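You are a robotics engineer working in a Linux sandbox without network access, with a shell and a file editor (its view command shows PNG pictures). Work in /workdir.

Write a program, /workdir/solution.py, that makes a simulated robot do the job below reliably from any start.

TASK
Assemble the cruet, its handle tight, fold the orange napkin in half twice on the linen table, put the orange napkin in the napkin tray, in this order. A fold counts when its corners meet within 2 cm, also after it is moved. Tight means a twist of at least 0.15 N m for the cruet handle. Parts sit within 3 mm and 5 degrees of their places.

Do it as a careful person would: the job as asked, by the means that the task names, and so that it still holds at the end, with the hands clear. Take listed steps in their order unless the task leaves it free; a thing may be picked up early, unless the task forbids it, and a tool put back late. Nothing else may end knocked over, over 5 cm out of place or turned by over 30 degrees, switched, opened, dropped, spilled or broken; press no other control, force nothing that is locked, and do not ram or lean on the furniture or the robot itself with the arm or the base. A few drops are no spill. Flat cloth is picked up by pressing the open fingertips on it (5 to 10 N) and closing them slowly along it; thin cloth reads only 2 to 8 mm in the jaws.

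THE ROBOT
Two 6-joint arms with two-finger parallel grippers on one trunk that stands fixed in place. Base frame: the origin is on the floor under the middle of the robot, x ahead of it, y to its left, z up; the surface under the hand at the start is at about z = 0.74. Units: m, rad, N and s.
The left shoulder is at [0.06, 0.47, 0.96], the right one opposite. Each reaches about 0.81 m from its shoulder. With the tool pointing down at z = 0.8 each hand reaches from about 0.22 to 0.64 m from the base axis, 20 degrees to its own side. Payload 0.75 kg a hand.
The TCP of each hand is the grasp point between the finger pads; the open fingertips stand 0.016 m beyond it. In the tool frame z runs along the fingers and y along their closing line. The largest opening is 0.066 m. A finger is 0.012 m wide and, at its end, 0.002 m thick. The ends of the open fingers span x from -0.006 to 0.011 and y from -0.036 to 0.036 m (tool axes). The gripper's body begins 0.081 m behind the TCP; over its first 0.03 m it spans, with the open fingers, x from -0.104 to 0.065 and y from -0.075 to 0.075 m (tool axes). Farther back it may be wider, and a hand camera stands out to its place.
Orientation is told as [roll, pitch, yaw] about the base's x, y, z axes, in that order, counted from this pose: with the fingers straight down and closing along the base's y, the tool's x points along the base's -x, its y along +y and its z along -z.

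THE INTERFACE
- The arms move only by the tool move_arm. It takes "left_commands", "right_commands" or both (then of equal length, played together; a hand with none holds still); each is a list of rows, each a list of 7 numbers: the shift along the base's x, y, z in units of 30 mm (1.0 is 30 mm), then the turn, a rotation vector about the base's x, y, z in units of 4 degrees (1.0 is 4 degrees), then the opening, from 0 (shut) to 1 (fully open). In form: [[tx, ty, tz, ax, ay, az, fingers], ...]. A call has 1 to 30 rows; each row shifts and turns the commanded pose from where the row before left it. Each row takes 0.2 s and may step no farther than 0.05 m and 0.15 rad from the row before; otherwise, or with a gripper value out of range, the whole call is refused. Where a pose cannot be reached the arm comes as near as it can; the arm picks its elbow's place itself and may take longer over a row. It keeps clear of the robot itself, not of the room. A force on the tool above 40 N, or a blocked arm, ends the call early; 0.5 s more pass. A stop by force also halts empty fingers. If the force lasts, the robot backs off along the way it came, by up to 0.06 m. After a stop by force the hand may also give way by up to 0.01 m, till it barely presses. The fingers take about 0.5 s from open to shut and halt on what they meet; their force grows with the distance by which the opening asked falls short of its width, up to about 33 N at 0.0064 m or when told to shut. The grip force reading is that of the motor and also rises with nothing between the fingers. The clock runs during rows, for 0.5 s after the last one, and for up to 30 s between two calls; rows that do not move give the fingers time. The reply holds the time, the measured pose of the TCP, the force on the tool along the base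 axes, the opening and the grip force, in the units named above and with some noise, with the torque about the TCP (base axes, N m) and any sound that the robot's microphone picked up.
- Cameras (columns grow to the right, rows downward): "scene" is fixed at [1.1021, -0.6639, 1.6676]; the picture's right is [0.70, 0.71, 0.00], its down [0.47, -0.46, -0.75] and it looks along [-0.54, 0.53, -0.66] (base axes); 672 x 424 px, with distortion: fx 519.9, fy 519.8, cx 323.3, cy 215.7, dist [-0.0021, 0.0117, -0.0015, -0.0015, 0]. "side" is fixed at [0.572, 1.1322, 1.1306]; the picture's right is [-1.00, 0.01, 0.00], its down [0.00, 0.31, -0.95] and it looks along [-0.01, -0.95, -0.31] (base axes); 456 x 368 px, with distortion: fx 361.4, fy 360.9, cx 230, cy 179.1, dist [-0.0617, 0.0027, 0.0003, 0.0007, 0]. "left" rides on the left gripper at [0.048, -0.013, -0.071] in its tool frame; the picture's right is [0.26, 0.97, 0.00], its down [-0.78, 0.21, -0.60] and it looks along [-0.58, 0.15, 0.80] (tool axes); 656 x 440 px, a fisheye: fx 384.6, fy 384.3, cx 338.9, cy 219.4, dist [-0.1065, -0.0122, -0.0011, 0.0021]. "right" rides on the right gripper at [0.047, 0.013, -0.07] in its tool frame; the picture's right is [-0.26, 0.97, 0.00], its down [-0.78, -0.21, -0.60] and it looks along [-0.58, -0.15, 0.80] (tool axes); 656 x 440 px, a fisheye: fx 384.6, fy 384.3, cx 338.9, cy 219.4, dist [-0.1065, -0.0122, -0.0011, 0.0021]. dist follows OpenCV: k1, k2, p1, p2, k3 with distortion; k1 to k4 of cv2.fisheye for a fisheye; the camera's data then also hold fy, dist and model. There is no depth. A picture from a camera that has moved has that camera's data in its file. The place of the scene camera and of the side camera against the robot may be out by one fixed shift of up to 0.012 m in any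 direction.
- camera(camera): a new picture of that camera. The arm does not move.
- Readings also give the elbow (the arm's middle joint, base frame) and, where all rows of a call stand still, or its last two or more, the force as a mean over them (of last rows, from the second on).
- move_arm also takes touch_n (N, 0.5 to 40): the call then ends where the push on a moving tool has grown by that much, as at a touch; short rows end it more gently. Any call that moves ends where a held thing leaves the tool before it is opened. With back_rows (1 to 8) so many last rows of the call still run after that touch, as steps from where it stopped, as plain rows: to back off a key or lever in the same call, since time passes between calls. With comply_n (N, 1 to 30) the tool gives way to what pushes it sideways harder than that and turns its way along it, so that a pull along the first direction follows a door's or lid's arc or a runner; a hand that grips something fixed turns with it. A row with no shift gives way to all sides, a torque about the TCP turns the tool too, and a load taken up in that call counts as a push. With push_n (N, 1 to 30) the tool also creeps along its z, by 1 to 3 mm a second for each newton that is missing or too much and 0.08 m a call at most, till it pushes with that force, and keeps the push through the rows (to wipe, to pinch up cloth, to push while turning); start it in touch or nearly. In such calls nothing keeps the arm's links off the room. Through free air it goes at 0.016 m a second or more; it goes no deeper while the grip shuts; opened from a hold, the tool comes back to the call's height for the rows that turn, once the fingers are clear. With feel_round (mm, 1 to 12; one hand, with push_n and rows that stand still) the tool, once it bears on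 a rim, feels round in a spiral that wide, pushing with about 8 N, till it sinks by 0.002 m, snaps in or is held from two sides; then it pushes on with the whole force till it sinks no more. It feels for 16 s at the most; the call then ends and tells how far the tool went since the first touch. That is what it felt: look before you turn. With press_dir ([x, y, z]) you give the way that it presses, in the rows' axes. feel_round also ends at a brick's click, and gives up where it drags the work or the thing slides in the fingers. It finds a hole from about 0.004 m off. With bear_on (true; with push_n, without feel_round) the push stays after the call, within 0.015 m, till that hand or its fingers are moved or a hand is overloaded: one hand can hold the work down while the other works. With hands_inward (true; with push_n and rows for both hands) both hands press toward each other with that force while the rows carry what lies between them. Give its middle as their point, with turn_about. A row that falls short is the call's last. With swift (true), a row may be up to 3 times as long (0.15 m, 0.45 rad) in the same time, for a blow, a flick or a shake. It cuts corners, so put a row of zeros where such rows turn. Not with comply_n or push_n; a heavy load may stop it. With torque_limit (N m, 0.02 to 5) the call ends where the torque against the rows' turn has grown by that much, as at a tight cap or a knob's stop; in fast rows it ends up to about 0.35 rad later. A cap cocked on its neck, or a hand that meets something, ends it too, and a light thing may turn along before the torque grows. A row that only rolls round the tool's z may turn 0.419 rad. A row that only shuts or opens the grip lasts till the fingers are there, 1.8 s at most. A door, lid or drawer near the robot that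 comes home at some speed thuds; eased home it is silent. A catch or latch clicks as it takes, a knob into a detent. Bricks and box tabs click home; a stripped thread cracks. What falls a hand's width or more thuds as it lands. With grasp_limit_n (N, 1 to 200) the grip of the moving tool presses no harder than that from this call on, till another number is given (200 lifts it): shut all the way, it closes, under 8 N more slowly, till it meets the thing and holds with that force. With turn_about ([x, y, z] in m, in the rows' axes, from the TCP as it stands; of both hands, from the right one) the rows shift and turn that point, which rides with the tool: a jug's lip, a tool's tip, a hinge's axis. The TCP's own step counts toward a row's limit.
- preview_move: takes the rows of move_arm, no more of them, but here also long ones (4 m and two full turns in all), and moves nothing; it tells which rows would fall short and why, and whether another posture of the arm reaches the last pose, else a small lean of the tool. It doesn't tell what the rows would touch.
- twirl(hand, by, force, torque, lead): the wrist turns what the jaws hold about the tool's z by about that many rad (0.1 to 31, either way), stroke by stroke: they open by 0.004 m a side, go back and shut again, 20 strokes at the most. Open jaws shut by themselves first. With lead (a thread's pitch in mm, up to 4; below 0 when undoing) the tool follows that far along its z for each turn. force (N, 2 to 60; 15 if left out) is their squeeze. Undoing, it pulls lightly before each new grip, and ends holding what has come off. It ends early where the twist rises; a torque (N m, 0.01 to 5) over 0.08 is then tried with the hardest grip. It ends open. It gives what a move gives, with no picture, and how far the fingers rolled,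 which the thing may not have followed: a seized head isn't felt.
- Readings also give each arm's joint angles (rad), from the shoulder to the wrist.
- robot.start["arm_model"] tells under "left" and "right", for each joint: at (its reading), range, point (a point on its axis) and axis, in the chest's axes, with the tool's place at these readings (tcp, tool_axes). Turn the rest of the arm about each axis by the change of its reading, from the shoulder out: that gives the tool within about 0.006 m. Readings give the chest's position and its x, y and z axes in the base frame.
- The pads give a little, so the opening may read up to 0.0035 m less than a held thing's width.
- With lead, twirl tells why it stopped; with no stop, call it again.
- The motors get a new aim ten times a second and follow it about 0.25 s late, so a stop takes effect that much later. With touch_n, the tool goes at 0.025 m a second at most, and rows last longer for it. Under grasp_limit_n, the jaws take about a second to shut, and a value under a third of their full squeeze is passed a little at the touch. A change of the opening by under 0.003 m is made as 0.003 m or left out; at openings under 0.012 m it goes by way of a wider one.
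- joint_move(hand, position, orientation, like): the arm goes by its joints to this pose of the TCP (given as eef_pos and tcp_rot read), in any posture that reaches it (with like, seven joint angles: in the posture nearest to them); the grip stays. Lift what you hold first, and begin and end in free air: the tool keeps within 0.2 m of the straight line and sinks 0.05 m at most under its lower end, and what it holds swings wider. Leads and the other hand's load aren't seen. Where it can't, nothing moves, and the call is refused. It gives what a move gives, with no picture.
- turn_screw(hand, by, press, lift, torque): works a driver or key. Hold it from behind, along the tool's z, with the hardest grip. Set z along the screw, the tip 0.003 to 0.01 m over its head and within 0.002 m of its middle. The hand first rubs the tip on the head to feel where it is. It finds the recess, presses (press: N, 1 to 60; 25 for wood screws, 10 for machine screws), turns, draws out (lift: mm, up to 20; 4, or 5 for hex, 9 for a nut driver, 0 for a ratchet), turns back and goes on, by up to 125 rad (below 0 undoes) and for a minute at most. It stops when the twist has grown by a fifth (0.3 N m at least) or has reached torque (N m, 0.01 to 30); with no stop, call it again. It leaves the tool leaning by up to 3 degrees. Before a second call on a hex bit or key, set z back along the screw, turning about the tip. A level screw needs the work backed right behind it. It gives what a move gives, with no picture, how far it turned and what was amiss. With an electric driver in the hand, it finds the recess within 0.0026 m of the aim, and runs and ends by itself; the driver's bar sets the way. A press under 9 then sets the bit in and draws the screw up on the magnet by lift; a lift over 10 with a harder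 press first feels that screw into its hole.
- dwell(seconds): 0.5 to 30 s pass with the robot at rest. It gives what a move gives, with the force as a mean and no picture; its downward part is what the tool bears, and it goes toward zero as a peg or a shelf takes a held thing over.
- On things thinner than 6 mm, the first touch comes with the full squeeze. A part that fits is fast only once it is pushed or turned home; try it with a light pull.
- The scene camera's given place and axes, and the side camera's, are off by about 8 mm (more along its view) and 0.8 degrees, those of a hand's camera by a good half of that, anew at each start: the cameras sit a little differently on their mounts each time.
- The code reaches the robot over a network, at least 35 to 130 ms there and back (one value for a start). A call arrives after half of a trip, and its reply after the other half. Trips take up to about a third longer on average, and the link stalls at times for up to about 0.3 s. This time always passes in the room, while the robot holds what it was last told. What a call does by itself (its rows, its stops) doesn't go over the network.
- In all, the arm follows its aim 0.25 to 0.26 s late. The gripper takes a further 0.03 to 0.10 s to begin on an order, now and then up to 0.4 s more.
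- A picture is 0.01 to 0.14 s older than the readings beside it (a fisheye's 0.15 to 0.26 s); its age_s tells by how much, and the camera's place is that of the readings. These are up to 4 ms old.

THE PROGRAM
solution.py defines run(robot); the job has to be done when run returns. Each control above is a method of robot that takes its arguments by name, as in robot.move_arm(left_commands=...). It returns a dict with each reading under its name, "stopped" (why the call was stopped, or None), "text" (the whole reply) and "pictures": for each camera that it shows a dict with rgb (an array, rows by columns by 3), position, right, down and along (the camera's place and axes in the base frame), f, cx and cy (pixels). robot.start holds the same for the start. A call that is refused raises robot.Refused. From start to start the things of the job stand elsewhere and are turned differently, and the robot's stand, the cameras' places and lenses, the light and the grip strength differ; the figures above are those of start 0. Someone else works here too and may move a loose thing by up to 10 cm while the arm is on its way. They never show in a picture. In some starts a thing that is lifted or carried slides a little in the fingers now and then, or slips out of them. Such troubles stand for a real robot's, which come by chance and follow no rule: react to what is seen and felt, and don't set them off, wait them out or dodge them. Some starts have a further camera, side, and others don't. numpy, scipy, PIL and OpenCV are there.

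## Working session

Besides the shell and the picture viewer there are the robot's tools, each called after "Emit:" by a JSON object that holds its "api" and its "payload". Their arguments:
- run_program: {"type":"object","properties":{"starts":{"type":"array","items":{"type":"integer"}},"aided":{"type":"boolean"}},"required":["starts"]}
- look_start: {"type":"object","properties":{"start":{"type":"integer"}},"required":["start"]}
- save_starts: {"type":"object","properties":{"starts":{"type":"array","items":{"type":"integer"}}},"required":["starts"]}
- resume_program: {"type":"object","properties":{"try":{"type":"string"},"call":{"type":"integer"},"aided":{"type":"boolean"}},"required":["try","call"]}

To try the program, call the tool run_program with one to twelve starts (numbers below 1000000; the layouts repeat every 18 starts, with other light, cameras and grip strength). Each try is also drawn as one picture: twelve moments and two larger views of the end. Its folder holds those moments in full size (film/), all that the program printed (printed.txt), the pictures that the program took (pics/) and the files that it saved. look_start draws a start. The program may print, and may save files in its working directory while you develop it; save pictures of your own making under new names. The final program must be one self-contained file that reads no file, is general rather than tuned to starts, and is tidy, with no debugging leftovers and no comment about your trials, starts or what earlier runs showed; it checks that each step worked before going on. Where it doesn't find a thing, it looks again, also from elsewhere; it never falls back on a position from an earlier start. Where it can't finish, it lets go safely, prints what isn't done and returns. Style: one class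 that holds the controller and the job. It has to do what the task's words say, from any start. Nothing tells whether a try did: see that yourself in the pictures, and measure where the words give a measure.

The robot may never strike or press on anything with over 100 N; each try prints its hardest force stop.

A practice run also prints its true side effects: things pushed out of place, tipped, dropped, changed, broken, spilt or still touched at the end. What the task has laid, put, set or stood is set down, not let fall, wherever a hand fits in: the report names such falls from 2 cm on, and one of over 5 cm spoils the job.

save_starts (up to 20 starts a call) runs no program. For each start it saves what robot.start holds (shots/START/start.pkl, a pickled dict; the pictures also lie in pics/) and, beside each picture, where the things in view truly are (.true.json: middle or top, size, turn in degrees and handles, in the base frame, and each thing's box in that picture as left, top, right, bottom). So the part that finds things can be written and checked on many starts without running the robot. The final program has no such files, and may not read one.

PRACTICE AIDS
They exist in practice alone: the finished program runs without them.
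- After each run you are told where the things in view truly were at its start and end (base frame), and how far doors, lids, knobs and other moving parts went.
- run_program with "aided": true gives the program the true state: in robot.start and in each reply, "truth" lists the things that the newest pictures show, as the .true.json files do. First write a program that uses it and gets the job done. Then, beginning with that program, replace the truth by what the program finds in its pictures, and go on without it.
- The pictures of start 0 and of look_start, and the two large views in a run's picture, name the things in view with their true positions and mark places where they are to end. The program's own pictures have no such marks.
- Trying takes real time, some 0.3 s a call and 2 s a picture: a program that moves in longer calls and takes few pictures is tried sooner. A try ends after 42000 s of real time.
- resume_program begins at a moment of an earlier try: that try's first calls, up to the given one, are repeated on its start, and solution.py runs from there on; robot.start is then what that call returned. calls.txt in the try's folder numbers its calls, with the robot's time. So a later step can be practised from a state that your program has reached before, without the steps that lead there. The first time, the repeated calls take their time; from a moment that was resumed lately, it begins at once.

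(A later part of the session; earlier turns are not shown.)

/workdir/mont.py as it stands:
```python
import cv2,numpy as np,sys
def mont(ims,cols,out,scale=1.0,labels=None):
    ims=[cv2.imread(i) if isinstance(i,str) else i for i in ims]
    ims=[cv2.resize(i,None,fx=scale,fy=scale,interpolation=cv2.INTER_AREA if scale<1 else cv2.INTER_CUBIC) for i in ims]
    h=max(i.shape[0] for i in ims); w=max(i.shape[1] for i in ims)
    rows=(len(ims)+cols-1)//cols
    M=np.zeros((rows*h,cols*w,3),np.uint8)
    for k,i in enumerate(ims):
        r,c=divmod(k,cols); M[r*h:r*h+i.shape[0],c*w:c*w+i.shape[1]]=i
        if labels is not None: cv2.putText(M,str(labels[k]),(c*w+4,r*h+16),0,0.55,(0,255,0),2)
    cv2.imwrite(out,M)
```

```bash
cd /workdir && cat src/10_head.py src/30_control.py
```

```text
"""Assemble the cruet, fold the orange napkin twice and lay it in the napkin tray."""
import re
from itertools import cycle
from types import SimpleNamespace as Record

import cv2
import numpy as np
from scipy.optimize import least_squares
from scipy.spatial.transform import Rotation

HANDS = ("left", "right")
UP = np.array([0.0, 0.0, 1.0])
UPRIGHT = np.eye(3)
FINGERS_DOWN = np.diag([-1.0, 1.0, -1.0])
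JOINTS = [0, 1, 3, 4, 5, 6]           # the readings that belong to real joints
OPENING = 0.066
TIP = 0.016                           # fingertips beyond the TCP
TIPS = np.array([0.0033, 0, TIP])     # their middle, in the tool frame
TABLE_Z = 0.74
TRAY_Z = TABLE_Z + 0.004              # floor of the cruet tray
CLOTH_Z = TABLE_Z + 0.001
SIDE = {"left": 1, "right": -1}

# A joint rests off its aim by its sag and its friction; both grow with gravity's lever (m).
SAG = np.array([0.0, 0.026, 0.018, 0.063, 0.040, 0.0])
FRICTION = np.array([0.0045, 0.001, 0.0, 0.0033, 0.0024, 0.0057])
FRICTION_BY_LEVER = np.array([0.0, 0.0154, 0.028, 0.058, 0.018, 0.0])

# How far an arm may be from its model (joints, shift, base tilt, turn of its camera), and the scene camera.
ARM_DOUBT = np.r_[np.radians([1.2, 0.5, 0.5, 3, 3, 3]), [0.004] * 3, np.radians([0.3, 0.3, 0.4, 0.4, 0.4])]
SCENE_DOUBT = np.r_[[0.01] * 3, [0.012] * 3]

# How far a thing's place (3) and turn (3) may be from where it is expected.
ROUGH = [0.02, 0.02, 0.01, 0.06, 0.06, 0.2]
STANDING = [0.01, 0.01, 0.0015, 0.002, 0.002, 0.1]
FALLEN = [0.01, 0.01, 0.001, 0.015, 0.015, 0.2]
GRIPPED = [0.005, 0.001, 0.005, 0.004, 0.04, 0.001]

# Merits of a match between a shape and a picture.
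LIKELY, SURE = 0.45, 0.6
NO_MATCH = Record(merit=0.0)

# Straight edges of a finger's silhouette and two convex blocks that cover it:
# tool frame, y counted outward from the pad.
FINGER_EDGES = np.array([[(15.48, 17.39, -20), (8.2, 1.69, 16)],
                         [(7.5, 0.07, 15.86), (-1, 0.07, 15.86)],
                         [(-1.62, 0.07, 15.86), (-15.74, 3.94, -25)]]) / 1000
FINGER_BLOCKS = np.array([
    [(8.5, 0, 16), (-2, 0, 16), (8.5, 2, 16), (-2, 2, 16),
     (20, 5, -42), (20, 28, -42), (-22, 5, -42), (-22, 28, -42)],
    [(-22, 5, -42), (-22, 30, -42), (28, 6, -45), (28, 32, -45),
     (28, 7, -64), (28, 32, -64), (-32, 8, -70), (-32, 45, -70)]]) / 1000


def turned_shape(solids, circles, rims=()):
    """A thing made of upright tubes (x, y, inner r, outer r, z0, z1) with circular edges (x, y, r, z)."""
    return Record(solids=np.array(solids) / 1000, circles=np.array([*rims, *circles]) / 1000, rims=len(rims))


def cruet_part(colour, seat, height, grip_z, waist, shape, profile):
    """seat: its place on the stand; grip_z, waist: the heights at which it is gripped standing and fallen over;
    shape, profile: its edges from above and from the side."""
    return Record(colour=colour, seat=np.array(seat), height=height, grip_z=grip_z, waist=waist,
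                  shape=shape, profile=profile, radius=shape.solids[0, 3])


def pot(colour, x, y, r):
    body, shoulder, cap = (0, 0, 0, r, 0, 46), (0, 0, 0, 0.9 * r, 47, 50.5), (0, 0, 0, 0.8 * r, 52, 58)
    cap_edges = [(0, 0, 0.8 * r, 58), (0, 0, 0.8 * r, 52)]
    return cruet_part(colour, (x, y, 0.012), 0.062, 0.02, 0.025,
                      turned_shape([body, cap], cap_edges + [(0, 0, r, 46), (0, 0, r, 1.3)]),
                      turned_shape([body, shoulder, cap], cap_edges + [(0, 0, r, 0.8)]))


COLUMN = turned_shape([(0, 0, 0, 10.3, 0, 55)], [(0, 0, 10.3, 55), (0, 0, 3.1, 55), (0, 0, 10.3, 0)])
HANDLE = turned_shape([(0, 0, 0, 12.5, 20, 35.7), (0, 0, 0, 11, 0, 10.5), (0, 0, 0, 9, 36, 39)],
                      [(0, 0, 12.5, 35.7), (0, 0, 12.5, 20), (0, 0, 11, 10.5), (0, 0, 11, 0)])
HANDLE_PROFILE = turned_shape([(0, 0, 0, 12.7, 21.5, 36), (0, 0, 0, 10.8, 0, 12.3), (0, 0, 0, 4.5, 12.3, 19)],
                              [(0, 0, 12.7, 36), (0, 0, 12.7, 21.5), (0, 0, 10.8, 12.3), (0, 0, 10.8, 0)])
PARTS = {"column": cruet_part("brown", (0, 0, 0.012), 0.055, 0.02, 0.028, COLUMN, COLUMN),
         "handle": cruet_part("gold", (0, 0, 0.067), 0.041, 0.007, 0.026, HANDLE, HANDLE_PROFILE),
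         "mustard": pot("gold", -0.0333, -0.0333, 23.9), "oregano": pot("green", -0.0333, 0.0333, 18.4),
         "pepper": pot("black", 0.0333, 0.0333, 20.9), "salt": pot("white", 0.0333, -0.0333, 16)}
POTS = ("mustard", "oregano", "pepper", "salt")
RINGS = [(*PARTS[name].seat[:2] * 1000, PARTS[name].radius * 1000 + 4) for name in POTS]
RING_Z = 0.024
ROD_Z = 0.078
THREAD_Z = 0.070
CLEAR_Z = TRAY_Z + ROD_Z + 0.013      # above all of the cruet but its fitted handle
STAND_RADIUS = 0.0764
STAND = turned_shape(
    [(0, 0, 0, 76.4, 9, 12), (0, 0, 0, 2.8, 12, 76)] + [(x, y, r - 3.5, r, 12, 24) for x, y, r in RINGS],
    [(0, 0, 76.4, 12.3)] + [(x, y, r - inset, z) for x, y, r in RINGS for inset, z in ((3.5, 24), (0, 12.3), (3.5, 12))],
    [(x, y, r, 24) for x, y, r in RINGS])
BRASS = np.array([0.3, 0.7, -0.8])    # colour weights under which a ring's rim stands out

# Where a fallen part is stood up again: on the open table, with the hand tipping square to the arm.
RIGHTING = Record(origin=np.array([0.42, -0.06, CLOTH_Z]), yaw=-0.72, lean=0.87)

# Strokes that screw the handle on; for the last one the pads, which hold best, lie on its knob.
RUN_DOWN = Record(angle=4.0, step=0.135, grip_z=0.01, push=0.003, torque=0.06)
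NIP_UP = Record(angle=0.6, step=0.03, grip_z=0.022, push=0.007, torque=0.22)
TIGHT = 0.15

HALF = 0.177                          # of the napkin's side
RIM, RIM_Z = 0.23, TABLE_Z + 0.03     # the napkin tray's rim

# Where the arms reach well: the middle of the open napkin's near hem and of the folded one's, each facing
# into the cloth, and the point to which the strip's end is drawn before it is turned over.
OPEN_HEM = Record(origin=np.array([0.352, -0.01, CLOTH_Z]), yaw=0.0)
FOLDED_HEM = Record(origin=np.array([0.456, -0.1, CLOTH_Z]), yaw=0.94)
FAR_END = Record(origin=np.array([0.48, -0.05, CLOTH_Z]), yaw=-0.25)
RAISED_CORNER = np.array([0.395, -0.115, TABLE_Z + 0.16])
STRIP = 0.168

# How the napkin lies after no, one and two folds.
SPREAD = Record(name="open", size=(2 * HALF, 2 * HALF), yaw=OPEN_HEM.yaw)
HALVED = Record(name="folded in half", size=(2 * HALF, HALF), yaw=FOLDED_HEM.yaw - np.pi / 2)
QUARTERED = Record(name="folded twice", size=(HALF, HALF), yaw=FAR_END.yaw)

# Cloth gives as it is laid, so a held hem is aimed this far off the lower one (ahead, left), and a held end with
# its left fingers this far off the lower end's open corners.
HEM_AIM = (-0.0055, -0.005)
END_AIM = (0.012, 0.142)


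def under(slants, rolls, gap=0.03, opening=0.06, height=0.005, grip=(0.025, 0.024), swivel=0.0, lean=0.0,
          pitch=0.78, spin=0.0):
    """A way to slip the lower finger under a raised hem.

    slants, rolls: of the hand against the hem, as it enters and as it grips; gap: from the raised point;
    height: of the lower finger's tip; grip: how far from the corner's two edges; swivel: further slant for the grip;
    lean: of the hand as it looks for the corner; pitch, spin: of the tool."""
    return Record(**locals())


UNDER_PLEAT = under((0.65, 0.25), (0.5, 0.0), opening=0.055)
UNDER_CORNER = under((0.78, 0.3), (0.6, 0.0), gap=0.078, opening=OPENING, height=0.007)
UNDER_FOLD = under((0.7, 0.5), (0.8, 0.0), gap=0.008, height=0.007, grip=(0.022, 0.024), swivel=0.65)
UNDER_PAIR = under((0.79, 0.79), (0.55, 0.55), grip=(0.022, 0.024), lean=0.35, pitch=0.7, spin=np.pi)
UNDER_SIDE = under((0.28, 0.0), (0.35, 0.0), opening=0.055, grip=(0.028, 0.085), spin=np.pi)

# Tilts of the open and the shut hand with which the first fold is scooped up, in turn until both layers come.
BITES = ((0.01, 0.05), (0.035, 0.08), (-0.015, 0.025))

# Paths of the fingertips (ahead, height, pitch and the left hand's roll), with a look before each new leg.
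LAYING_OUT = ((-0.02, 0.342), (0.06, 0.292), (0.16, 0.19, 0.1))
LAYING_BACK = ((0.175, 0.128, 0.2), (0.125, 0.09, 0.5), (0.065, 0.035, 0.4, 0.1))
LAYING_ANEW = ((0.1, 0.085, 0.4), (0.165, 0.16, 0.15), (0.165, 0.135, 0.2), (0.12, 0.1, 0.5), (0.065, 0.043, 0.4, 0.1))
LAYING_DOWN = ((0.029, 0.012, 0.15),)
FLIPPING = (((-0.205, 0.17, -0.15),),
            ((-0.168, 0.158, -0.35), (-0.1, 0.092, -0.5), (-0.07, 0.06, -0.5)),
            ((-0.038, 0.022, -0.55), (-0.024, 0.006, -0.55)))
CARRYING = ((-0.17, 0.085, 0.7), (-0.06, 0.08, 0.7), (0.02, 0.05, 0.6), (0.05, 0.014, 0.3))


class Unfinished(Exception):
    """A step that could not be done."""


class Missed(Unfinished):
    """A try at the napkin that failed and may be made again."""


class Job:
    """The controller of both arms and the steps of the job."""

    def __init__(self, robot):
        self.robot = robot
        self.reading = robot.start
        self.arms = {hand: self.arm_record(hand) for hand in HANDS}
        self.stand = None             # pose of the cruet stand
        self.places = {}              # foot of each part where it was last seen
        self.handled = set()          # the parts that have been in the hand
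        self.seated = set()           # the parts that are on the stand
        self.sightings = []           # views with the pixels of landmarks in them
        self.marks = {}               # where each landmark lies
        self.scene_error = np.zeros(6)
        self.held = None              # pose of the part in the right hand, in the tool frame
        self.napkin = None            # its outline where it was last seen
        self.taken = {}               # the pose in which each hand last shut on the napkin
        self.span = 0.0               # between the fingertips that hold the napkin's hem
        self.bites = cycle(BITES)     # how the fold is scooped up next
        self.grips = {}               # how each hand holds its corner

    # ---- Arms ----

    def arm_record(self, hand):
        start = self.robot.start
        model, chest = start["arm_model"][hand], np.array(start["chest position"])
        chain = Record(rest=np.array(model["at"])[JOINTS], points=np.array(model["point"])[JOINTS] + chest,
                       axes=unit(np.array(model["axis"])[JOINTS]), tcp=np.array(model["tcp"]) + chest,
                       tool=turn(turn_vector(np.array(model["tool_axes"]).T)))
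        arm = Record(read=chain, true=chain, skew=np.zeros(3), senses=np.zeros(6), aim=self.read_pose(hand),
                     opening=OPENING, ranges=np.array(model["range"])[JOINTS])
        picture = start["pictures"][hand]
        tcp, tool = arm.aim
        arm.mount = (tool.T @ (picture["position"] - tcp), tool.T @ self.camera_axes(picture))
        return arm

    def read_pose(self, hand):
        return (np.array(self.reading[hand + "_eef_pos"]),
                Rotation.from_euler("xyz", self.reading[hand + "_tcp_rot"]).as_matrix() @ FINGERS_DOWN)

    def angles(self, hand):
        return inverse(self.arms[hand].read, self.read_pose(hand), np.array(self.reading[hand + "_joint angles"])[JOINTS])

    def pose(self, hand):
        """Where the tool truly is."""
        return forward(self.arms[hand].true, self.angles(hand))[:2]

    def tips(self, hand):
        place, tool = self.pose(hand)
        return place + tool @ TIPS

    def reaches(self, hand, pose):
        arm = self.arms[hand]
        if overreach(arm.true, pose, 0.98).any():
            return False
        angles = inverse(arm.true, pose, self.angles(hand))
        return np.minimum(angles - arm.ranges[:, 0], arm.ranges[:, 1] - angles).min() > 0.025

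    def tips_at(self, hand, place, tool, axis=None):
        """The pose with the fingertips at a place; to reach it the tool leans about an axis, or its closing line."""
        axis = tool[:, 1] if axis is None else axis
        tools = [turn(lean * axis) @ tool for lean in sorted(np.arange(-35, 36) * 0.04, key=abs)]
        poses = [(place - leaning @ TIPS, leaning) for leaning in tools if leaning[2, 2] < -0.7]
        return next((pose for pose in poses if self.reaches(hand, pose)),
                    min(poses, key=lambda pose: norm(overreach(self.arms[hand].true, pose, 0.9))))

    def width(self, hand):
        return self.reading[hand + "_grip_width"]

    def send(self, aims, **options):
        """Play commanded poses, one a row, in as many calls as it takes; returns why it stopped early, if it did."""
        for first in range(0, max(map(len, aims.values())), 30):
            stopped = self.play({hand: poses[first:first + 30] for hand, poses in aims.items()}, **options)
            if stopped:
                return stopped
        return None

    def play(self, aims, openings=(), **options):
        """One call of move_arm, keeping track of the pose and the opening that each hand is left aiming at."""
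        passed = {hand: [self.arms[hand].aim] for hand in aims}
        for hand, poses in aims.items():
            arm, rows = self.arms[hand], []
            for row, (place, tool) in enumerate(poses):
                arm.opening = openings[row] if row < len(openings) else arm.opening
                shift, spin = place - arm.aim[0], turn_vector(tool @ arm.aim[1].T)
                shift, spin = shift / max(1, norm(shift) / 0.049), spin / max(1, norm(spin) / 0.148)
                rows.append([*map(float, shift / 0.03), *map(float, spin / np.radians(4)), float(arm.opening / OPENING)])
                arm.aim = arm.aim[0] + shift, turn(spin) @ arm.aim[1]
                passed[hand].append(arm.aim)
            options[hand + "_commands"] = rows
        self.reading = self.robot.move_arm(**options)
        stopped = self.reading["stopped"] or "".join(self.reading["text"].partition("out of reach")[1:]).split("\n")[0]
        for hand in aims if stopped else ():
            arm, (place, tool) = self.arms[hand], self.read_pose(hand)
            if "row's line" in stopped or not self.reading["stopped"]:
                row = int(re.search(r"rows? (\d+)", stopped)[1])
                start, end = passed[hand][row - 1:row + 1]
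                way = unit(end[0] - start[0]) * (norm(end[0] - start[0]) > 1e-6)
                arm.aim = end[0] + way * ((place - end[0]) @ way), end[1]
            else:
                arm.aim = place, tool
        return stopped

    def follow(self, paths, rest=1, **options):
        """Lead the hands through true poses, one a row, with their joints' sag and friction made up for."""
        aims = {}
        for hand, path in paths.items():
            arm, angles, aims[hand] = self.arms[hand], self.angles(hand), []
            for pose in path:
                wanted = inverse(arm.true, pose, angles)
                arm.senses = np.clip(arm.senses + (wanted - angles) / 0.001, -1, 1)
                angles = wanted
                led = np.clip(angles + joint_lead(arm.read, angles, arm.senses), *(arm.ranges + [0.025, -0.025]).T)
                aims[hand].append(forward(arm.read, led)[:2])
            aims[hand] += aims[hand][-1:] * rest
        return self.send(aims, **options)

    def move(self, *goals, step=0.025, **options):
        """Move in straight lines through goals, each a dict of a true pose for every hand that takes part."""
        paths = {hand: [self.pose(hand)] for hand in goals[0]}
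        for goal in goals:
            count = max(max(norm(goal[hand][0] - path[-1][0]) / step,
                            norm(turn_vector(goal[hand][1] @ path[-1][1].T)) / 0.11) for hand, path in paths.items())
            for hand, path in paths.items():
                path += between(path[-1], goal[hand], int(count) + 1)
        return self.follow({hand: path[1:] for hand, path in paths.items()}, **options)

    def settle(self, hand, pose, point, within=0.0006):
        """Come down on a pose in the same way again and again, aiming off by the last miss of a point of the tool."""
        arm, (place, axes) = self.arms[hand], pose
        angles = inverse(arm.true, pose, self.angles(hand))
        arm.senses = np.where(inverse(arm.true, (place - 0.01 * UP, axes), angles) < angles, -1.0, 1.0)
        for attempt in range(8):
            angles = inverse(arm.true, (place, axes), angles)
            back = angles + joint_lead(arm.read, angles, -arm.senses) - 0.006 * arm.senses
            ahead = angles + joint_lead(arm.read, angles, arm.senses)
            self.send({hand: [forward(arm.read, back + (ahead - back) * t)[:2] for t in (0, 0, 0.6, 0.85, 1, 1)]})
            tcp, tool = self.pose(hand)
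            miss = pose[0] - tcp + (pose[1] - tool) @ point
            if norm(miss * [1, 1, 0.3]) < within + 0.00005 * attempt:
                break
            place = place + miss / min(attempt + 1.3, 3)

    def lower(self, hand, depth, step=0.002, **options):
        """Shift the aim truly straight down, so that the joints keep their lead."""
        arm = self.arms[hand]
        aim = inverse(arm.read, arm.aim, self.angles(hand))
        tcp, tool = forward(arm.true, aim)[:2]
        path = between((tcp, tool), (tcp - depth * UP, tool), min(int(abs(depth) / step) + 1, 29))
        return self.send({hand: [forward(arm.read, inverse(arm.true, pose, aim))[:2] for pose in path + path[-1:]]},
                         **options)

    def roll(self, hand, angle, step, **options):
        """Turn the wrist alone, clockwise as the tool sees it."""
        place, tool = self.arms[hand].aim
        turns = np.linspace(0, angle, int(abs(angle) / step) + 2)[1:]
        return self.send({hand: [(place, tool @ turn(UP * a)) for a in turns]}, **options)

    def unroll(self, hand):
        """Turn the wrist to the middle of its range."""
        self.roll(hand, -self.angles(hand)[5], 0.145)

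    def relax(self, hand):
        """Take the lead for friction out of the aim, so that the arm stays put when shaken."""
        arm, angles = self.arms[hand], self.angles(hand)
        arm.senses = np.zeros(6)
        self.send({hand: [forward(arm.read, angles + joint_lead(arm.read, angles, arm.senses))[:2]]})

    def stay(self, hands, rows, **options):
        return self.send({hand: [self.arms[hand].aim] * rows for hand in hands}, **options)

    def set_opening(self, hands, opening, rows=3, **options):
        for hand in hands:
            self.arms[hand].opening = min(opening, OPENING)
        return self.stay(hands, rows, **options)

    def reset_aim(self, hand):
        """In free air, give the arm an absolute aim, so that the commanded pose is known exactly."""
        place, tool = self.read_pose(hand)
        place = place + 0.01 * UP
        try:
            self.reading = self.robot.joint_move(hand=hand, position=place.tolist(),
                                                 orientation=list(self.reading[hand + "_tcp_rot"]),
                                                 like=list(self.reading[hand + "_joint angles"]))
        except self.robot.Refused:
            return
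        self.arms[hand].aim = place, tool

    # ---- Cameras ----

    @staticmethod
    def camera_axes(picture):
        return turn(turn_vector(np.array([picture["right"], picture["down"], picture["along"]]).T))

    def look(self, camera):
        """A new picture with its camera's true pose and a mask of the pixels that show the room."""
        picture = self.robot.camera(camera=camera)["pictures"][camera]
        rgb = np.asarray(picture["rgb"], np.float32)
        view = Record(camera=camera, rgb=rgb, image=cv2.GaussianBlur(255 * (rgb / 255) ** 0.75, (0, 0), 0.7),
                      focal=np.array([picture["f"], picture.get("fy", picture["f"])]),
                      centre=np.array([picture["cx"], picture["cy"]]), dist=np.array(picture.get("dist", [0.0] * 5)),
                      fisheye=picture.get("model") == "fisheye",
                      given=(np.array(picture["position"]), self.camera_axes(picture)))
        free = np.zeros(rgb.shape[:2], np.float32)
        free[1:-1, 1:-1] = 1
        if camera in HANDS:
            view.angles = self.angles(camera)
            view.place, view.axes = self.arms[camera].mount
            for side in (-1, 1):
                for block in (FINGER_BLOCKS + [0, self.width(camera) / 2, 0]) * [1, side, 1]:
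                    cloud = np.linspace(block[:, None], block[None], 6).reshape(-1, 3)
                    cv2.fillConvexPoly(free, cv2.convexHull(project(view, cloud).astype(np.int32)), 0)
        view.free = cv2.erode(free, np.ones((7, 7)))
        return self.located(view)

    def located(self, view):
        """The view with its camera's pose as the calibration now has it."""
        if view.camera in HANDS:
            arm = self.arms[view.camera]
            tcp, tool = forward(arm.true, view.angles)[:2]
            skewed = tool @ turn(arm.skew)
            view.place, view.axes = tcp + TIP * tool[:, 2] + skewed @ (arm.mount[0] - TIP * UP), skewed @ arm.mount[1]
        else:
            view.place, view.axes = view.given[0] + self.scene_error[:3], turn(self.scene_error[3:]) @ view.given[1]
        return view

    def calibrate_camera(self, hand):
        """Find the hand camera's place on the tool from the dark fingers' edges; returns the share that fits."""
        arm, view = self.arms[hand], self.look(hand)
        view.place, view.axes = arm.mount
        points, tangents = [], []
        for side in (-1, 1):
            for start, end in (FINGER_EDGES + [0, self.width(hand) / 2, 0]) * [1, side, 1]:
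                points.append(np.linspace(start, end, 22)[1:-1])
                tangents.append(np.tile((end - start) * side, (20, 1)))
        points, tangents = np.vstack(points), np.vstack(tangents)
        normals = edge_normals(view, points, tangents)[1]
        ticks = np.arange(-0.016, 0.0161, 0.001)
        shifts = np.stack(np.meshgrid(ticks, ticks[4:-4], ticks), -1).reshape(-1, 1, 3)
        pixels = project(view, points[::3] - shifts)
        light = np.log(cv2.GaussianBlur(view.rgb.max(2), (0, 0), 1.5) + 20)
        contrast = sample(light, pixels + 4 * normals[::3]) - sample(light, pixels - 4 * normals[::3])
        shift = shifts[np.clip(contrast, -0.8, 0.8).sum(1).argmax(), 0]
        for reach in (6, 3, 2):
            pixels, normals = edge_normals(view, points - shift, tangents)
            offsets, strength = find_edges(view.image, pixels, normals, reach, np.full((len(pixels), 3), -0.5))
            targets, good = pixels + normals * offsets[:, None], strength > 10
            fit = least_squares(lambda s: ((project(view, points - s) - targets) * normals).sum(1) * good, shift,
                                loss="soft_l1", f_scale=0.4, x_scale=0.001)
            shift = fit.x
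        share = np.mean(good & (np.abs(fit.fun) < 1.2))
        if share > 0.6:
            arm.mount = arm.mount[0] + shift, arm.mount[1]
        return share

    def note_marks(self, view, marks):
        """Keep the pixels at which a view shows landmarks."""
        if marks:
            self.marks.update(marks)
            self.sightings.append((view, list(marks), project(view, list(marks.values()))))

    def calibrate_arms(self):
        """Fit the arms' and cameras' errors to all landmarks seen; returns the share of sightings that agree."""
        doubt, names = np.r_[ARM_DOUBT, ARM_DOUBT, SCENE_DOUBT], list(self.marks)

        def misses(values):
            *arm_errors, self.scene_error = np.split(values[:len(doubt)] * doubt, [len(ARM_DOUBT), -6])
            for arm, errors in zip(self.arms.values(), arm_errors):
                arm.true, arm.skew = with_errors(arm.read, errors), errors[-3:]
            for name, place in zip(names, values[len(doubt):].reshape(-1, 2) / 100):
                self.marks[name] = at_height(place, self.marks[name][2])
            return np.concatenate([(project(self.located(view), [self.marks[name] for name in seen]) - pixels).ravel()
                                   for view, seen, pixels in self.sightings])

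        def costs(values, scale):
            miss = misses(values)
            return np.r_[2 * np.sign(miss) * scale * np.sqrt(np.log1p((miss / scale) ** 2)), values[:len(doubt)]]

        values = np.r_[np.zeros(len(doubt)), np.ravel([self.marks[name][:2] for name in names]) * 100]
        for scale in (20.0, 1.5):
            values = least_squares(costs, values, args=(scale,), max_nfev=25).x
        return np.mean(np.abs(misses(values)) < 2)
```

```bash
cd /workdir && cat solution.py; echo ------; cat dev/n4.py; echo -----; cat dev/y1.py; echo ----; cat tmp/whole.py; cat tmp/s.sh; cat tmp/pick.py
```

```text
import sys; sys.path[:0]=['/workdir/dev']
from y1 import *
class Y2(Y1):
    def stretch(j,hem,length,*P):
        super().stretch(hem,length,*P)
        if length!=STRIP: return
        def show(l): print(l,f'span {j.span:.3f} real',i(norm(j.tips('left')-j.tips('right'))),j.held_at('right',True),j.W(),'g',j.reading['right_grasp_force'],j.reading['left_grasp_force'])
        show('taut'); j.stay(['right'],4,grasp_limit_n=2)
        j.span+=.03; j.move(j.hem_poses(hem,*P),step=.003,rest=2); show('slid')
        j.stay(['right'],4,grasp_limit_n=200); j.span=norm(j.tips('left')-j.tips('right')); j.move(j.hem_poses(hem,*P)); show('firm')
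def run(robot):
    j=Y2(robot,'201_start50/held2'); j.stage=1
    j.flip_end(); j.top_view()
------
"""tracing on top of the napkin pipeline"""
from tr import *
import os,job
del Exp.tips
def variant():
    n=int(open('/workdir/tmp/variant').read()); open('/workdir/tmp/variant','w').write(str(n+1)); return n
def i(v): return str(np.round(np.array(v)*1e3).astype(int).tolist()).replace(', ',',')
def rel(f,p): return (p-at_height(f.origin,0))@turn(UP*f.yaw)
_fit=job.fit_edges
class N4(Trace):
    grips={}; stage=0; limit=.035; busy=('orange napkin',)
    def __init__(j,robot,state=None):
        super().__init__(robot,state); j.bites=cycle(BITES)
        for h in HANDS: j.arms[h].ranges=np.array([[-3.054,3.054],[-1.815,1.2217],[.035,3.107],[-3.054,3.054],[-1.83,2.199],[-3.054,3.054]])
        def fit(views,frame,path,*a):
            r=_fit(views,frame,path,*a); C=j.T(False)[0]
            if not r: print(f'[{j.robot.n}] NO FIT',i(rel(frame,C))); return r
            K=np.array(path)[1:-1]; Q=rel(r,C)
            print(f'[{j.robot.n}] fit {r.merit:.2f} moved',i(rel(frame,r.origin)[:2]),i(r.yaw-frame.yaw),'true',*[f'{k}'+i(Q[k,:2]-p) for p in K for k in range(4) if norm(Q[k]-[*p,0])<.03]); j.frame=r
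            return r
        job.fit_edges=fit
    def watch(j):
        j.busy=tuple(set(j.busy)|{'orange napkin'}); super().watch()
    def T(j,new=True):
        if new: j.robot.camera(camera='scene')
        t=j.robot.true('orange napkin')
        return (np.array(t['own_corners'])-UP*.74,t['top_z']-.74) if t else (np.zeros((4,3)),0)
    def W(j): return 'w'+i([j.width(h)*10 for h in HANDS])
    def state(j,l,yaw=None,new=True):
        C,top=j.T(new); M=turn(UP*(j.frame.yaw if yaw is None else yaw))[:,:2]
        pairs=((0,3),(1,2)) if j.stage<2 else ((3,2),(0,2),(1,2),(0,3),(0,1),(3,1)); g=max(norm(C[a]-C[b]) for a,b in pairs)
        print(f'[{j.robot.n}] ##',l,*[f'{a}-{b}'+i((C[a]-C[b])@M) for a,b in pairs[:3]],'z',i(C[:,2]),'gap',i(g),'top',i(top))
        return g
    def C(j,l,*cams):
        j.pics(*cams); C,top=j.T(); print(f'[{j.robot.n}]',l,i(C),j.W(),*[h[0]+i(j.tips(h)-UP*.74) for h in HANDS]); return C+UP*.74
    def held_at(j,hand,new=False):
        C=j.T(new)[0]+UP*.74; return hand[0]+' '+' '.join(f'{k}'+i((C[k]-j.tips(hand))@j.pose(hand)[1]) for k in range(4) if norm(C[k]-j.tips(hand))<.07 and C[k,2]>.746)
    def find_napkin(j,*a,**k):
        n=super().find_napkin(*a,**k); C=j.T(False)[0]
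        print(f'[{j.robot.n}] found',i(n.corners[:,:2]),'size',i(n.size),'yaw',round(n.yaw,2),'fill',round(n.area/n.size.prod(),2),'err',i([e for e in (norm((C-c)[:,:2]).min() for c in n.corners) if e<.06])); return n
    def find_tray(j):
        t=super().find_tray(); T=j.robot.true('napkin tray'); print(f'[{j.robot.n}] tray',round(t.merit,2),i(t.origin),round(np.degrees(t.yaw)),T and (i(T['centre']),T['yaw'])); return t
    def shut_on_lower_finger(j,h,corner,style):
        C=j.T(False)[0]; Q=rel(corner,C)
        print(f'[{j.robot.n}] margin',i(j.grips[h].margin),'moved',i(rel(corner,j.frame.origin)[1]),'tip',i(rel(corner,j.tips(h)-UP*.74-(j.width(h)/2+.002)*upper_side(j.pose(h)[1]))),*[f'{k}'+i(Q[k]) for k in range(4) if norm(Q[k])<.07]); return super().shut_on_lower_finger(h,corner,style)
    def shut(j,h,*a):
        super().shut(h,*a); print(f'[{j.robot.n}] shut',j.W(),j.held_at(h,True))
    def set_down(j):
        print(f'[{j.robot.n}] FAIL set_down',sys.exc_info()[1]); super().set_down()
    def check_unmoved(j,hands):
        P=j.napkin.points[None,::5]; V=[]; look=j.look; j.look=lambda c:V.append(look(c)) or V[-1]
        try: super().check_unmoved(hands)
        finally: del j.look; v=sum(cloth_votes(x,P)/norm(P-x.place) for x in V); print(f'[{j.robot.n}] unmoved {np.mean(v<0):.3f} {np.mean(v>0):.2f}')
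    def first_fold(j): j.save('cruet'); super().first_fold()
    def take_fold(j,*a):
        j.args=a; j.save('pair'); super().take_fold(*a)
    def take_hem(j,hem):
        j.hem=hem; j.save('take'); return super().take_hem(hem)
    def hang(j):
        j.save('two'); super().hang(); print('span',i(j.span),j.W(),j.held_at('left',True),j.held_at('right')); j.save('hang')
    def drop_flaps(j,poses,*a):
        j.T(); print(f'[{j.robot.n}] drop',j.W(),*[j.held_at(h)+' at'+i(rel(j.frame,j.tips(h))-UP*.74) for h in poses],i(rel(j.frame,j.T(False)[0])[1:3]) if j.stage==1 else ''); super().drop_flaps(poses,*a)
    def lay_folded(j,*a):
        r=super().lay_folded(*a); j.stage=1; j.state('fold1'); j.save('fold1'); return r
    def lay_leg(j,hem,leg):
        j.leg=leg
        if leg is job.LAYING_ANEW: print(f'[{j.robot.n}] FAIL anew',i(rel(j.frame,j.T(False)[0])))
        return super().lay_leg(hem,leg)
    def lower_hem(j,*a,**k):
        V=[]; look=j.look; j.look=lambda c:V.append(look(c)) or V[-1]
        try: h=super().lower_hem(*a,**k)
        finally: del j.look
        A=np.arange(.13,.23,.001)
        if j.leg is job.LAYING_DOWN: print('   ## creep',i(rel(a[0],np.array([off(h,0,y) for y in (HALF,-HALF)]))[:,0]-.014),'fold at',i([A[cloth_votes(v,np.array([[off(h,x,y,.004) for x in A]]))[0]>0].max(initial=0) for v,y in zip(V[1:],(.15,-.15))]),'tips',*[i(rel(h,j.tips(x))[:2]) for x in HANDS])
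        return h
    def flip_end(j,*a):
        j.args=a; j.save('held2'); r=super().flip_end(*a); j.stage=2; j.state(f'fold2 span {j.span:.3f}'); j.save('fold2'); return r
    def top_view(j):
        c=j.robot.true('orange napkin')['centre']; j.set_opening(HANDS,.066,1)
        j.move({'left':j.holding('left',np.array([c[0]-.06,c[1]+.07,.92]),pointing_down(-.9)),'right':j.holding('right',np.array([.3,-.24,.97]),pointing_down(.9))},step=.04); j.pics('left'); print('TOP',j.robot.n)
    def scoop(j,*a):
        super().scoop(*a)
        if j.stage==2: j.state('held3',new=False)
    def lay_in_tray(j,*a):
        j.state('held4'); j.args=a; j.save('held4')
        super().lay_in_tray(*a); j.move({'left':viewpoint(at_height(a[1].origin,TABLE_Z),.2,0,.06)}); j.pics('left'); j.state('tray',0); print(j.robot.true('napkin tray')['centre'],i(np.array(j.robot.true('orange napkin')['corners'])-a[1].origin))
-----
from n4 import *
class Y1(N4):
    def pairs(j,l,pair,*cams):
        j.pics(*cams); Q=rel(pair,j.T()[0]); print(f'[{j.robot.n}] @@ {l} T',i(Q[0]-Q[3]),'3',i(Q[3]),j.W())
    def take_pair(self, fold, pair):
        fold.origin = self.find_corner("left", fold, UNDER_PAIR)
        self.scoop("left", off(fold, 0.017, -0.034), fold.yaw, next(self.bites))
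        top, tool = off(fold, 0.023, -0.05, 0.058), turn(-0.8 * bearing(fold.yaw)) @ pointing_down(fold.yaw)
        self.move({"left": self.holding("left", top, tool)}, step=0.015)
        self.check_lifted("left", off(fold, 0.012, -0.04), off(fold, 0.012, -0.075))
        raised=top - 0.02 * bearing(fold.yaw); style=UNDER_FOLD; hand='right'
        place = self.find_corner(hand, pair, style)
        corner = Record(origin=place, yaw=heading(raised - place) + SIDE[hand] * np.pi / 2)
        self.check_hold(['left'])
        self.slip_under(hand, corner, style, norm((raised - place)[:2]) - style.gap)
        self.pairs('traced',corner,'right'); self.args=fold,pair,corner; self.save('traced')
        poses = {"left": self.holding("left", off(fold, 0.015, -0.055, 0.04), self.pose("left")[1])}
        self.move(poses, step=0.01)
        self.drop_flaps(poses, bearing(fold.yaw + np.pi / 2), 0.05)
        self.pairs('freed ',corner,'left')
        self.grip_corner(hand, corner, style)
        self.pairs('shut  ',corner,'left')
        self.check_hold([hand])
        pair.origin = corner.origin
    def take_fold(self, fold, pair):
        self.args=fold,pair; self.save('pair')
        tool = pitched("right", pair.yaw + UNDER_FOLD.slants[1] + UNDER_FOLD.swivel, 0.7, 0.0, -0.1)
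        self.move({"right": self.holding("right", off(pair, *UNDER_FOLD.grip, 0.02), tool)}, step=0.01)
        fold = Record(origin=off(fold, -0.015, -0.01), yaw=fold.yaw)
        self.hover("left", fold, UNDER_PAIR, 0.08)
        self.move({"right": self.holding("right", off(pair, 0.024, 0.046, 0.06), tool)}, step=0.01)
        self.check_lifted("right", off(pair, 0.025, 0.015), off(pair, 0.025, 0.045))
        self.take_corner("left", fold, off(pair, 0.004, 0.046), UNDER_PAIR)
    def assemble_cruet(j): pass
----
import sys; sys.path[:0]=['/workdir/dev']
from n4 import *
def run(robot): N4(robot).run()
#!/bin/bash
# very short report
cd /workdir; for r in "$@"; do for d in runs/${r}*; do echo "== $d" $(grep SAVED $d/out.txt | grep -v "fit_part\|tighten" | awk '{print $2"@"$4}'); grep "##\|FAIL\|\*\*\|!!\|False\|NO FIT\|Error\|Stopped" $d/out.txt | grep -v "!!.*cruet handle\|!!.*orange\|bread\|0.080 -> False\|torque grew\|held[34]\|${SKIP:-zzzz}" | sed "s/\.0\b//g;s/ hand out of reach, approached as far as the arm can/ OOR/;s/out of reach, approached as far as the arm can/OOR/" | sed "s,: row [0-9]* (row [0-9]*: the arm would,,;s,; short by.*,," | cut -c1-120 | head -${HEAD:-12}; done; done
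import sys,glob,cv2,os; sys.path[:0]=['/workdir','/workdir/dev']
from mont import mont; from rec import *
# usage: pick.py cols scale run:call[cam letter],.. (latest picture at or before the call)
ims=[]; L=[]
for a in sys.argv[3:]:
    r,cs=a.split(':'); d=glob.glob('/workdir/runs/'+r+'*')[0]; S=shots(d)
    for c in cs.split(','):
        n=int(c.rstrip('lrs')); k=c.lstrip('0123456789'); s=[s for s in S if s['n']<=n and s['cam'].startswith(k)][-1]
        ims.append(cv2.resize(s['pic']['rgb'][...,::-1].copy(),(656,440))); L.append(f"{r} {s['n']} {s['cam']}")
mont(ims,int(sys.argv[1]),'/workdir/tmp/m.png',float(sys.argv[2]),L)
```

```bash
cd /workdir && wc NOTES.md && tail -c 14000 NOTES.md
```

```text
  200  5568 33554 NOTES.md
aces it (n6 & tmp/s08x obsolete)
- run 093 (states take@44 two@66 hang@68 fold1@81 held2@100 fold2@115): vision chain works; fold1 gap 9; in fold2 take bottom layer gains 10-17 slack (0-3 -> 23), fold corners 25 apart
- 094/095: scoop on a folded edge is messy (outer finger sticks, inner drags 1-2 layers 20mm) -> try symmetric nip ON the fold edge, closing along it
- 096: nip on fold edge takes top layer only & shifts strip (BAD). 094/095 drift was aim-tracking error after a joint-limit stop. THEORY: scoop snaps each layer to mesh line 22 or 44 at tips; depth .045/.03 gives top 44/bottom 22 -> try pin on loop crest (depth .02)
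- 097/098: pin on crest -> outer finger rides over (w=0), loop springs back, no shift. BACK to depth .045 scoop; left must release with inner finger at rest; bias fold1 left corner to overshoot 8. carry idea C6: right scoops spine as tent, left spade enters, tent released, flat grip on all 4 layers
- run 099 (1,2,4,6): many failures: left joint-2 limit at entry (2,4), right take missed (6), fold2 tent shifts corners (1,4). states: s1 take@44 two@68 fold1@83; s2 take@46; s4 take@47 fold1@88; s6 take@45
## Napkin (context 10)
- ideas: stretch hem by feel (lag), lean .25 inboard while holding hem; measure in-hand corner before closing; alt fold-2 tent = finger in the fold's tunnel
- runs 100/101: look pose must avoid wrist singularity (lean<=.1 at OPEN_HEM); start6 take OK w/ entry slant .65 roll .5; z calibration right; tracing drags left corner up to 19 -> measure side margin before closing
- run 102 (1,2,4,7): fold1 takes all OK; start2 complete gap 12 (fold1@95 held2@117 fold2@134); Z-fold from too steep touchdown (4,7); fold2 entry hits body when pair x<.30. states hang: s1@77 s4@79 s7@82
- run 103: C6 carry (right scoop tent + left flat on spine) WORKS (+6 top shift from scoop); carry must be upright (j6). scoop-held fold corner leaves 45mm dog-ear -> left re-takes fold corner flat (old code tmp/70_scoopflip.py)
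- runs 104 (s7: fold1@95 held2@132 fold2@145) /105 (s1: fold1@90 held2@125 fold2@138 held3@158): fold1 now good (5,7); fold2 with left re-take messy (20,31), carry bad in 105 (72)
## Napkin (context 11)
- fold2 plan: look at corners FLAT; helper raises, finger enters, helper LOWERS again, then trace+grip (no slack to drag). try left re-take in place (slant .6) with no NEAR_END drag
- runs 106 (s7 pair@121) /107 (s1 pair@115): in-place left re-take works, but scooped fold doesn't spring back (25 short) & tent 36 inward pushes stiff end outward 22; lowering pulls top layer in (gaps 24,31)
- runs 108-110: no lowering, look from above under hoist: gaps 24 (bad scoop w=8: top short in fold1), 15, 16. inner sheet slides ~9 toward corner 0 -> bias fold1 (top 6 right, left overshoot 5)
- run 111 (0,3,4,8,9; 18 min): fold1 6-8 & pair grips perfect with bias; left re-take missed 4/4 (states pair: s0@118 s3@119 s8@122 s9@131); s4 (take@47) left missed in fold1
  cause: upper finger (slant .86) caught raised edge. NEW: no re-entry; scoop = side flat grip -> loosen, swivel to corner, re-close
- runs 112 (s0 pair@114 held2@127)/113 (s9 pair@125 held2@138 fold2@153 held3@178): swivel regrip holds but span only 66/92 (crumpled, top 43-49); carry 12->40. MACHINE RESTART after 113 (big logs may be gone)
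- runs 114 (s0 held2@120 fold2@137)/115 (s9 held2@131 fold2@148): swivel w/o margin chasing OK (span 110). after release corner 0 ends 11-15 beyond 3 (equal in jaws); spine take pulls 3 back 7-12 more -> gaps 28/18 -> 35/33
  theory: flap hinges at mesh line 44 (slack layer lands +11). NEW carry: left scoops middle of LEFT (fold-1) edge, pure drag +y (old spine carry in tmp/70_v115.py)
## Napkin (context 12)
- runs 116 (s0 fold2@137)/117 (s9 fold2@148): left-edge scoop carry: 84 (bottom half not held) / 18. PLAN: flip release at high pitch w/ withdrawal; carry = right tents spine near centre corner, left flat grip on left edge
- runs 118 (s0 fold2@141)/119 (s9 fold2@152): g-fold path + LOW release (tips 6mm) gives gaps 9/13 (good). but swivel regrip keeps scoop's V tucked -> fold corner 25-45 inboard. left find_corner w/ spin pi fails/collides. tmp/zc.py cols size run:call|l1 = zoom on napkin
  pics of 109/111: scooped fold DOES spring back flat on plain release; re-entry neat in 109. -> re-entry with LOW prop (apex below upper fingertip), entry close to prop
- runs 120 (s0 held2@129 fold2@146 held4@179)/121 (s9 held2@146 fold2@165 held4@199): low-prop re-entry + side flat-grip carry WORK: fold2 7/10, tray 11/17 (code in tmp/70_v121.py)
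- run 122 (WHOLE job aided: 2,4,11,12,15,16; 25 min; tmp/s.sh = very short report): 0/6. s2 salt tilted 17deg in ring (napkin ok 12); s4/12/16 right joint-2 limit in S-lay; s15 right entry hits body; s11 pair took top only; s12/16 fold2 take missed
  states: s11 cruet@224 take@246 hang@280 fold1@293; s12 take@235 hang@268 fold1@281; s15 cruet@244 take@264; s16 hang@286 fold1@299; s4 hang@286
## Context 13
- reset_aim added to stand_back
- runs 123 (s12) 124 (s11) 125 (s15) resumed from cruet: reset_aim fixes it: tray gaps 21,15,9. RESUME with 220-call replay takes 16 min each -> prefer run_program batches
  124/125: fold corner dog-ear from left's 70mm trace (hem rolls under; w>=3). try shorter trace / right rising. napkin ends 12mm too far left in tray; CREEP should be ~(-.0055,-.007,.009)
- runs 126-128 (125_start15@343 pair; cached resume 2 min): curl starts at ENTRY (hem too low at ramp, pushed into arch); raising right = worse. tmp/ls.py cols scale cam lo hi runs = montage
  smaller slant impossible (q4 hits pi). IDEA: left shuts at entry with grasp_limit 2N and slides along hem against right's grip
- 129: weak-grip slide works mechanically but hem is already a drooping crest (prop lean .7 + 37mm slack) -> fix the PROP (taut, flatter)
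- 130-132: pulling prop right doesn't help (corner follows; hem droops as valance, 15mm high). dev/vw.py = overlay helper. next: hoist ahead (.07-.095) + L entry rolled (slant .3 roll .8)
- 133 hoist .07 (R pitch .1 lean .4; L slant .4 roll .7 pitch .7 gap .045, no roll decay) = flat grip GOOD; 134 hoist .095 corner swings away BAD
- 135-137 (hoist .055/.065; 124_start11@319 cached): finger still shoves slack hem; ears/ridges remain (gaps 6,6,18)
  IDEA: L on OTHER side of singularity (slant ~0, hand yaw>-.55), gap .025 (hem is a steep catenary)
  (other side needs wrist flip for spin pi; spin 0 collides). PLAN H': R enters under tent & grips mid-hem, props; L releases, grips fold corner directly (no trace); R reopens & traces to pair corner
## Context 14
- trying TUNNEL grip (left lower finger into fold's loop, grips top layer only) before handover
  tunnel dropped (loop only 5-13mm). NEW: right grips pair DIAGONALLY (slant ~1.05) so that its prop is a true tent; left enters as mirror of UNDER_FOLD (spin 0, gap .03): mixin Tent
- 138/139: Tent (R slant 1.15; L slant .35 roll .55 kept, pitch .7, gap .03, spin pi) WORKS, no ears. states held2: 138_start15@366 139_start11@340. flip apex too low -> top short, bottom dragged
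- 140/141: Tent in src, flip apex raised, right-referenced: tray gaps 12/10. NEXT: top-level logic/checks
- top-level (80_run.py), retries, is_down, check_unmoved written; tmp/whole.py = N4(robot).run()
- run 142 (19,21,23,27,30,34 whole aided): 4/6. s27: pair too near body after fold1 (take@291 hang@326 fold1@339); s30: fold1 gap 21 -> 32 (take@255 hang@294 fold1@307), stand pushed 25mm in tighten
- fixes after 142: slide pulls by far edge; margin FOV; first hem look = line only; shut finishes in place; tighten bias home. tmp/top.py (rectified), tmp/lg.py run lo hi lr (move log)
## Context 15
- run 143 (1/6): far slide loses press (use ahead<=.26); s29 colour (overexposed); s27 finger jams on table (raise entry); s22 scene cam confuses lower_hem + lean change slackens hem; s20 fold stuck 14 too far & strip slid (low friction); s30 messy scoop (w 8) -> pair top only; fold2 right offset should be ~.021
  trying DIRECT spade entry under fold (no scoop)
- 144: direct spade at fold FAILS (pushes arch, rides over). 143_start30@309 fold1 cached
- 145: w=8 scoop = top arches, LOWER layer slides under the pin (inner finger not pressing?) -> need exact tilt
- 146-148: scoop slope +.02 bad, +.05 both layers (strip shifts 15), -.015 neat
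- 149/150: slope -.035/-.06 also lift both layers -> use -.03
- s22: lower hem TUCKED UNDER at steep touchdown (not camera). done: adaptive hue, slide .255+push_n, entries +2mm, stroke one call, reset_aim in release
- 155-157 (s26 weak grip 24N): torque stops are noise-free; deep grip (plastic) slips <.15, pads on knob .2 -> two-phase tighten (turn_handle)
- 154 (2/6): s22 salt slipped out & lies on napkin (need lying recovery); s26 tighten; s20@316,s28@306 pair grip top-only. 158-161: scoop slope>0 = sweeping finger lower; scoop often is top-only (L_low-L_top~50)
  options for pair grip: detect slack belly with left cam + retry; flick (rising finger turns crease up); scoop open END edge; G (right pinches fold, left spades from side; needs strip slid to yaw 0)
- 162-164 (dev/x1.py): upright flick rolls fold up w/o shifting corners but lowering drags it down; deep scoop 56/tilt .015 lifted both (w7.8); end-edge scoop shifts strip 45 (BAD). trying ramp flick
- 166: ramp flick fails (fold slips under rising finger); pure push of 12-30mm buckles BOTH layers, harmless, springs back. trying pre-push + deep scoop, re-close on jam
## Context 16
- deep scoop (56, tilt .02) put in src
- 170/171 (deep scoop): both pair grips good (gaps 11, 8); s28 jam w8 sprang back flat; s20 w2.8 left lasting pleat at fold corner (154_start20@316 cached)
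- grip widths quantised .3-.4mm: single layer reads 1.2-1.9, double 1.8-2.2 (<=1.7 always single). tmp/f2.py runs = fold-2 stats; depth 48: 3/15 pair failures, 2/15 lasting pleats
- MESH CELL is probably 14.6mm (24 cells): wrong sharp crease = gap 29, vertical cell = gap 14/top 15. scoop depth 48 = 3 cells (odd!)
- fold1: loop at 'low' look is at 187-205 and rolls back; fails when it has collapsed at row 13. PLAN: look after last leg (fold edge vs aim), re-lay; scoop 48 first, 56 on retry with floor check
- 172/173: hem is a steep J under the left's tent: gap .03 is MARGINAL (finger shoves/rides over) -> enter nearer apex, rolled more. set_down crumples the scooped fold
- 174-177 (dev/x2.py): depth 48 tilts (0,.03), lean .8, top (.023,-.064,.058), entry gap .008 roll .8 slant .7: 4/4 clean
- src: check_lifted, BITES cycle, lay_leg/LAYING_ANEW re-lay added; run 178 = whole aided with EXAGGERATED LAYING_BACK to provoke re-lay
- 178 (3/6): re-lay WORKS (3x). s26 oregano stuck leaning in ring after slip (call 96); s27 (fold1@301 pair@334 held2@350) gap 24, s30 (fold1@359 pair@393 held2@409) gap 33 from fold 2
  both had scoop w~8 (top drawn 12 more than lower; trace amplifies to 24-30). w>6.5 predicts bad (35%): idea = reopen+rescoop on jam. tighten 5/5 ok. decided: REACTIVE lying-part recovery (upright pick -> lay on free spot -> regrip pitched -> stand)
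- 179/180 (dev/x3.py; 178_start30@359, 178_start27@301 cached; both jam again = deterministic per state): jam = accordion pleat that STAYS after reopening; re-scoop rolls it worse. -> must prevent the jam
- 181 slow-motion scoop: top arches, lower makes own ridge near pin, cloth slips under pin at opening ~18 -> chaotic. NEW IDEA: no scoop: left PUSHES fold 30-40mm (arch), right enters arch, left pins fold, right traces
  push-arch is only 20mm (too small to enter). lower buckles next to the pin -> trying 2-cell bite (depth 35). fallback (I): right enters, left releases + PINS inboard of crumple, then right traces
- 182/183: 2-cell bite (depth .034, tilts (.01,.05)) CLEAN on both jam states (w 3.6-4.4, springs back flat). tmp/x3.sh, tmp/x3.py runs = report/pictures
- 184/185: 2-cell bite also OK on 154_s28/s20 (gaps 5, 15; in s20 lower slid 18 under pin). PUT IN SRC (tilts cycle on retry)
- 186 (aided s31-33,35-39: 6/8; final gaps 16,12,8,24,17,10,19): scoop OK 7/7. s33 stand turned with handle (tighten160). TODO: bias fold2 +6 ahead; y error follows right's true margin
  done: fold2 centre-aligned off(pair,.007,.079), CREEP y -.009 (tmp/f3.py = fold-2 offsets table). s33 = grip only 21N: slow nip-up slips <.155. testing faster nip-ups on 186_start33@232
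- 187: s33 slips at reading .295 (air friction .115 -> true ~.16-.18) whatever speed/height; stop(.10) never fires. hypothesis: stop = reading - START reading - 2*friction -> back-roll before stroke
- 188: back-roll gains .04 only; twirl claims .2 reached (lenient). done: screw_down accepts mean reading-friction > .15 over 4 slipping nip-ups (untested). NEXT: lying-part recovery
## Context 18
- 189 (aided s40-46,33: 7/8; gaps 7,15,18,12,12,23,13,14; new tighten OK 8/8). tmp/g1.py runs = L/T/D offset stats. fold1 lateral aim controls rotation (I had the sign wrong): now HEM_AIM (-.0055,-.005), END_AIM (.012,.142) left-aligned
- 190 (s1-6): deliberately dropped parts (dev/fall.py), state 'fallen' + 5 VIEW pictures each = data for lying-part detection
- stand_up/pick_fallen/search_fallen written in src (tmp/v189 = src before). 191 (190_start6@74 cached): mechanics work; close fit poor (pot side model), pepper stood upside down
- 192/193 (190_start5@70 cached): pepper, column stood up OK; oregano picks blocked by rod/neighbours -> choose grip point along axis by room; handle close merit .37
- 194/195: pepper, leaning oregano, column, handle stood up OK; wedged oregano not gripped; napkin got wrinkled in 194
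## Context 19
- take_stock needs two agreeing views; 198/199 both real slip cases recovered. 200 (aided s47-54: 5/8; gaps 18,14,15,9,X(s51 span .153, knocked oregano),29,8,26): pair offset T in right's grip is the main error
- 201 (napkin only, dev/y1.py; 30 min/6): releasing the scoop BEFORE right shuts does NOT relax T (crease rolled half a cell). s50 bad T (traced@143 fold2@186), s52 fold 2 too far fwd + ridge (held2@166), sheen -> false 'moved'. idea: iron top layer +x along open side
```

```bash
cd /workdir
cat runs/203*/out.txt | cut -c1-220; rm -f tmp/m.png; python3 tmp/pick.py 2 1 203:196l 201_start50:190l
```

```text
SAVED held2 call 168
taut span 0.126 real 124 r 0[-9,0,-30] 3[13,-2,-27] w[22,21] g 28.0 8.2
slid span 0.156 real 140 r 0[-10,-1,-24] 3[9,2,-18] w[22,24] g 3.7 8.1
firm span 0.140 real 138 r 0[-10,0,-24] 3[8,2,-18] w[22,20] g 28.1 7.5
[184] fit 1.00 moved [19,-9] -42 true 1[-9,2] 2[-1,5]
[188] fit 1.10 moved [-11,12] 30 true 1[-8,2] 2[-1,5]
[190] drop w[34,22] r 0[-10,0,-22] 3[8,2,-17] at[-12,6,10] l  at[-14,142,7] [[6,5,2],[12,7,1]]
[193] ## fold2 span 0.140 3-2[-4,-12] 0-2[8,-3] 1-2[-4,-2] z [3,1,1,5] gap 15 top 31
SAVED fold2 call 193
TOP 196
```

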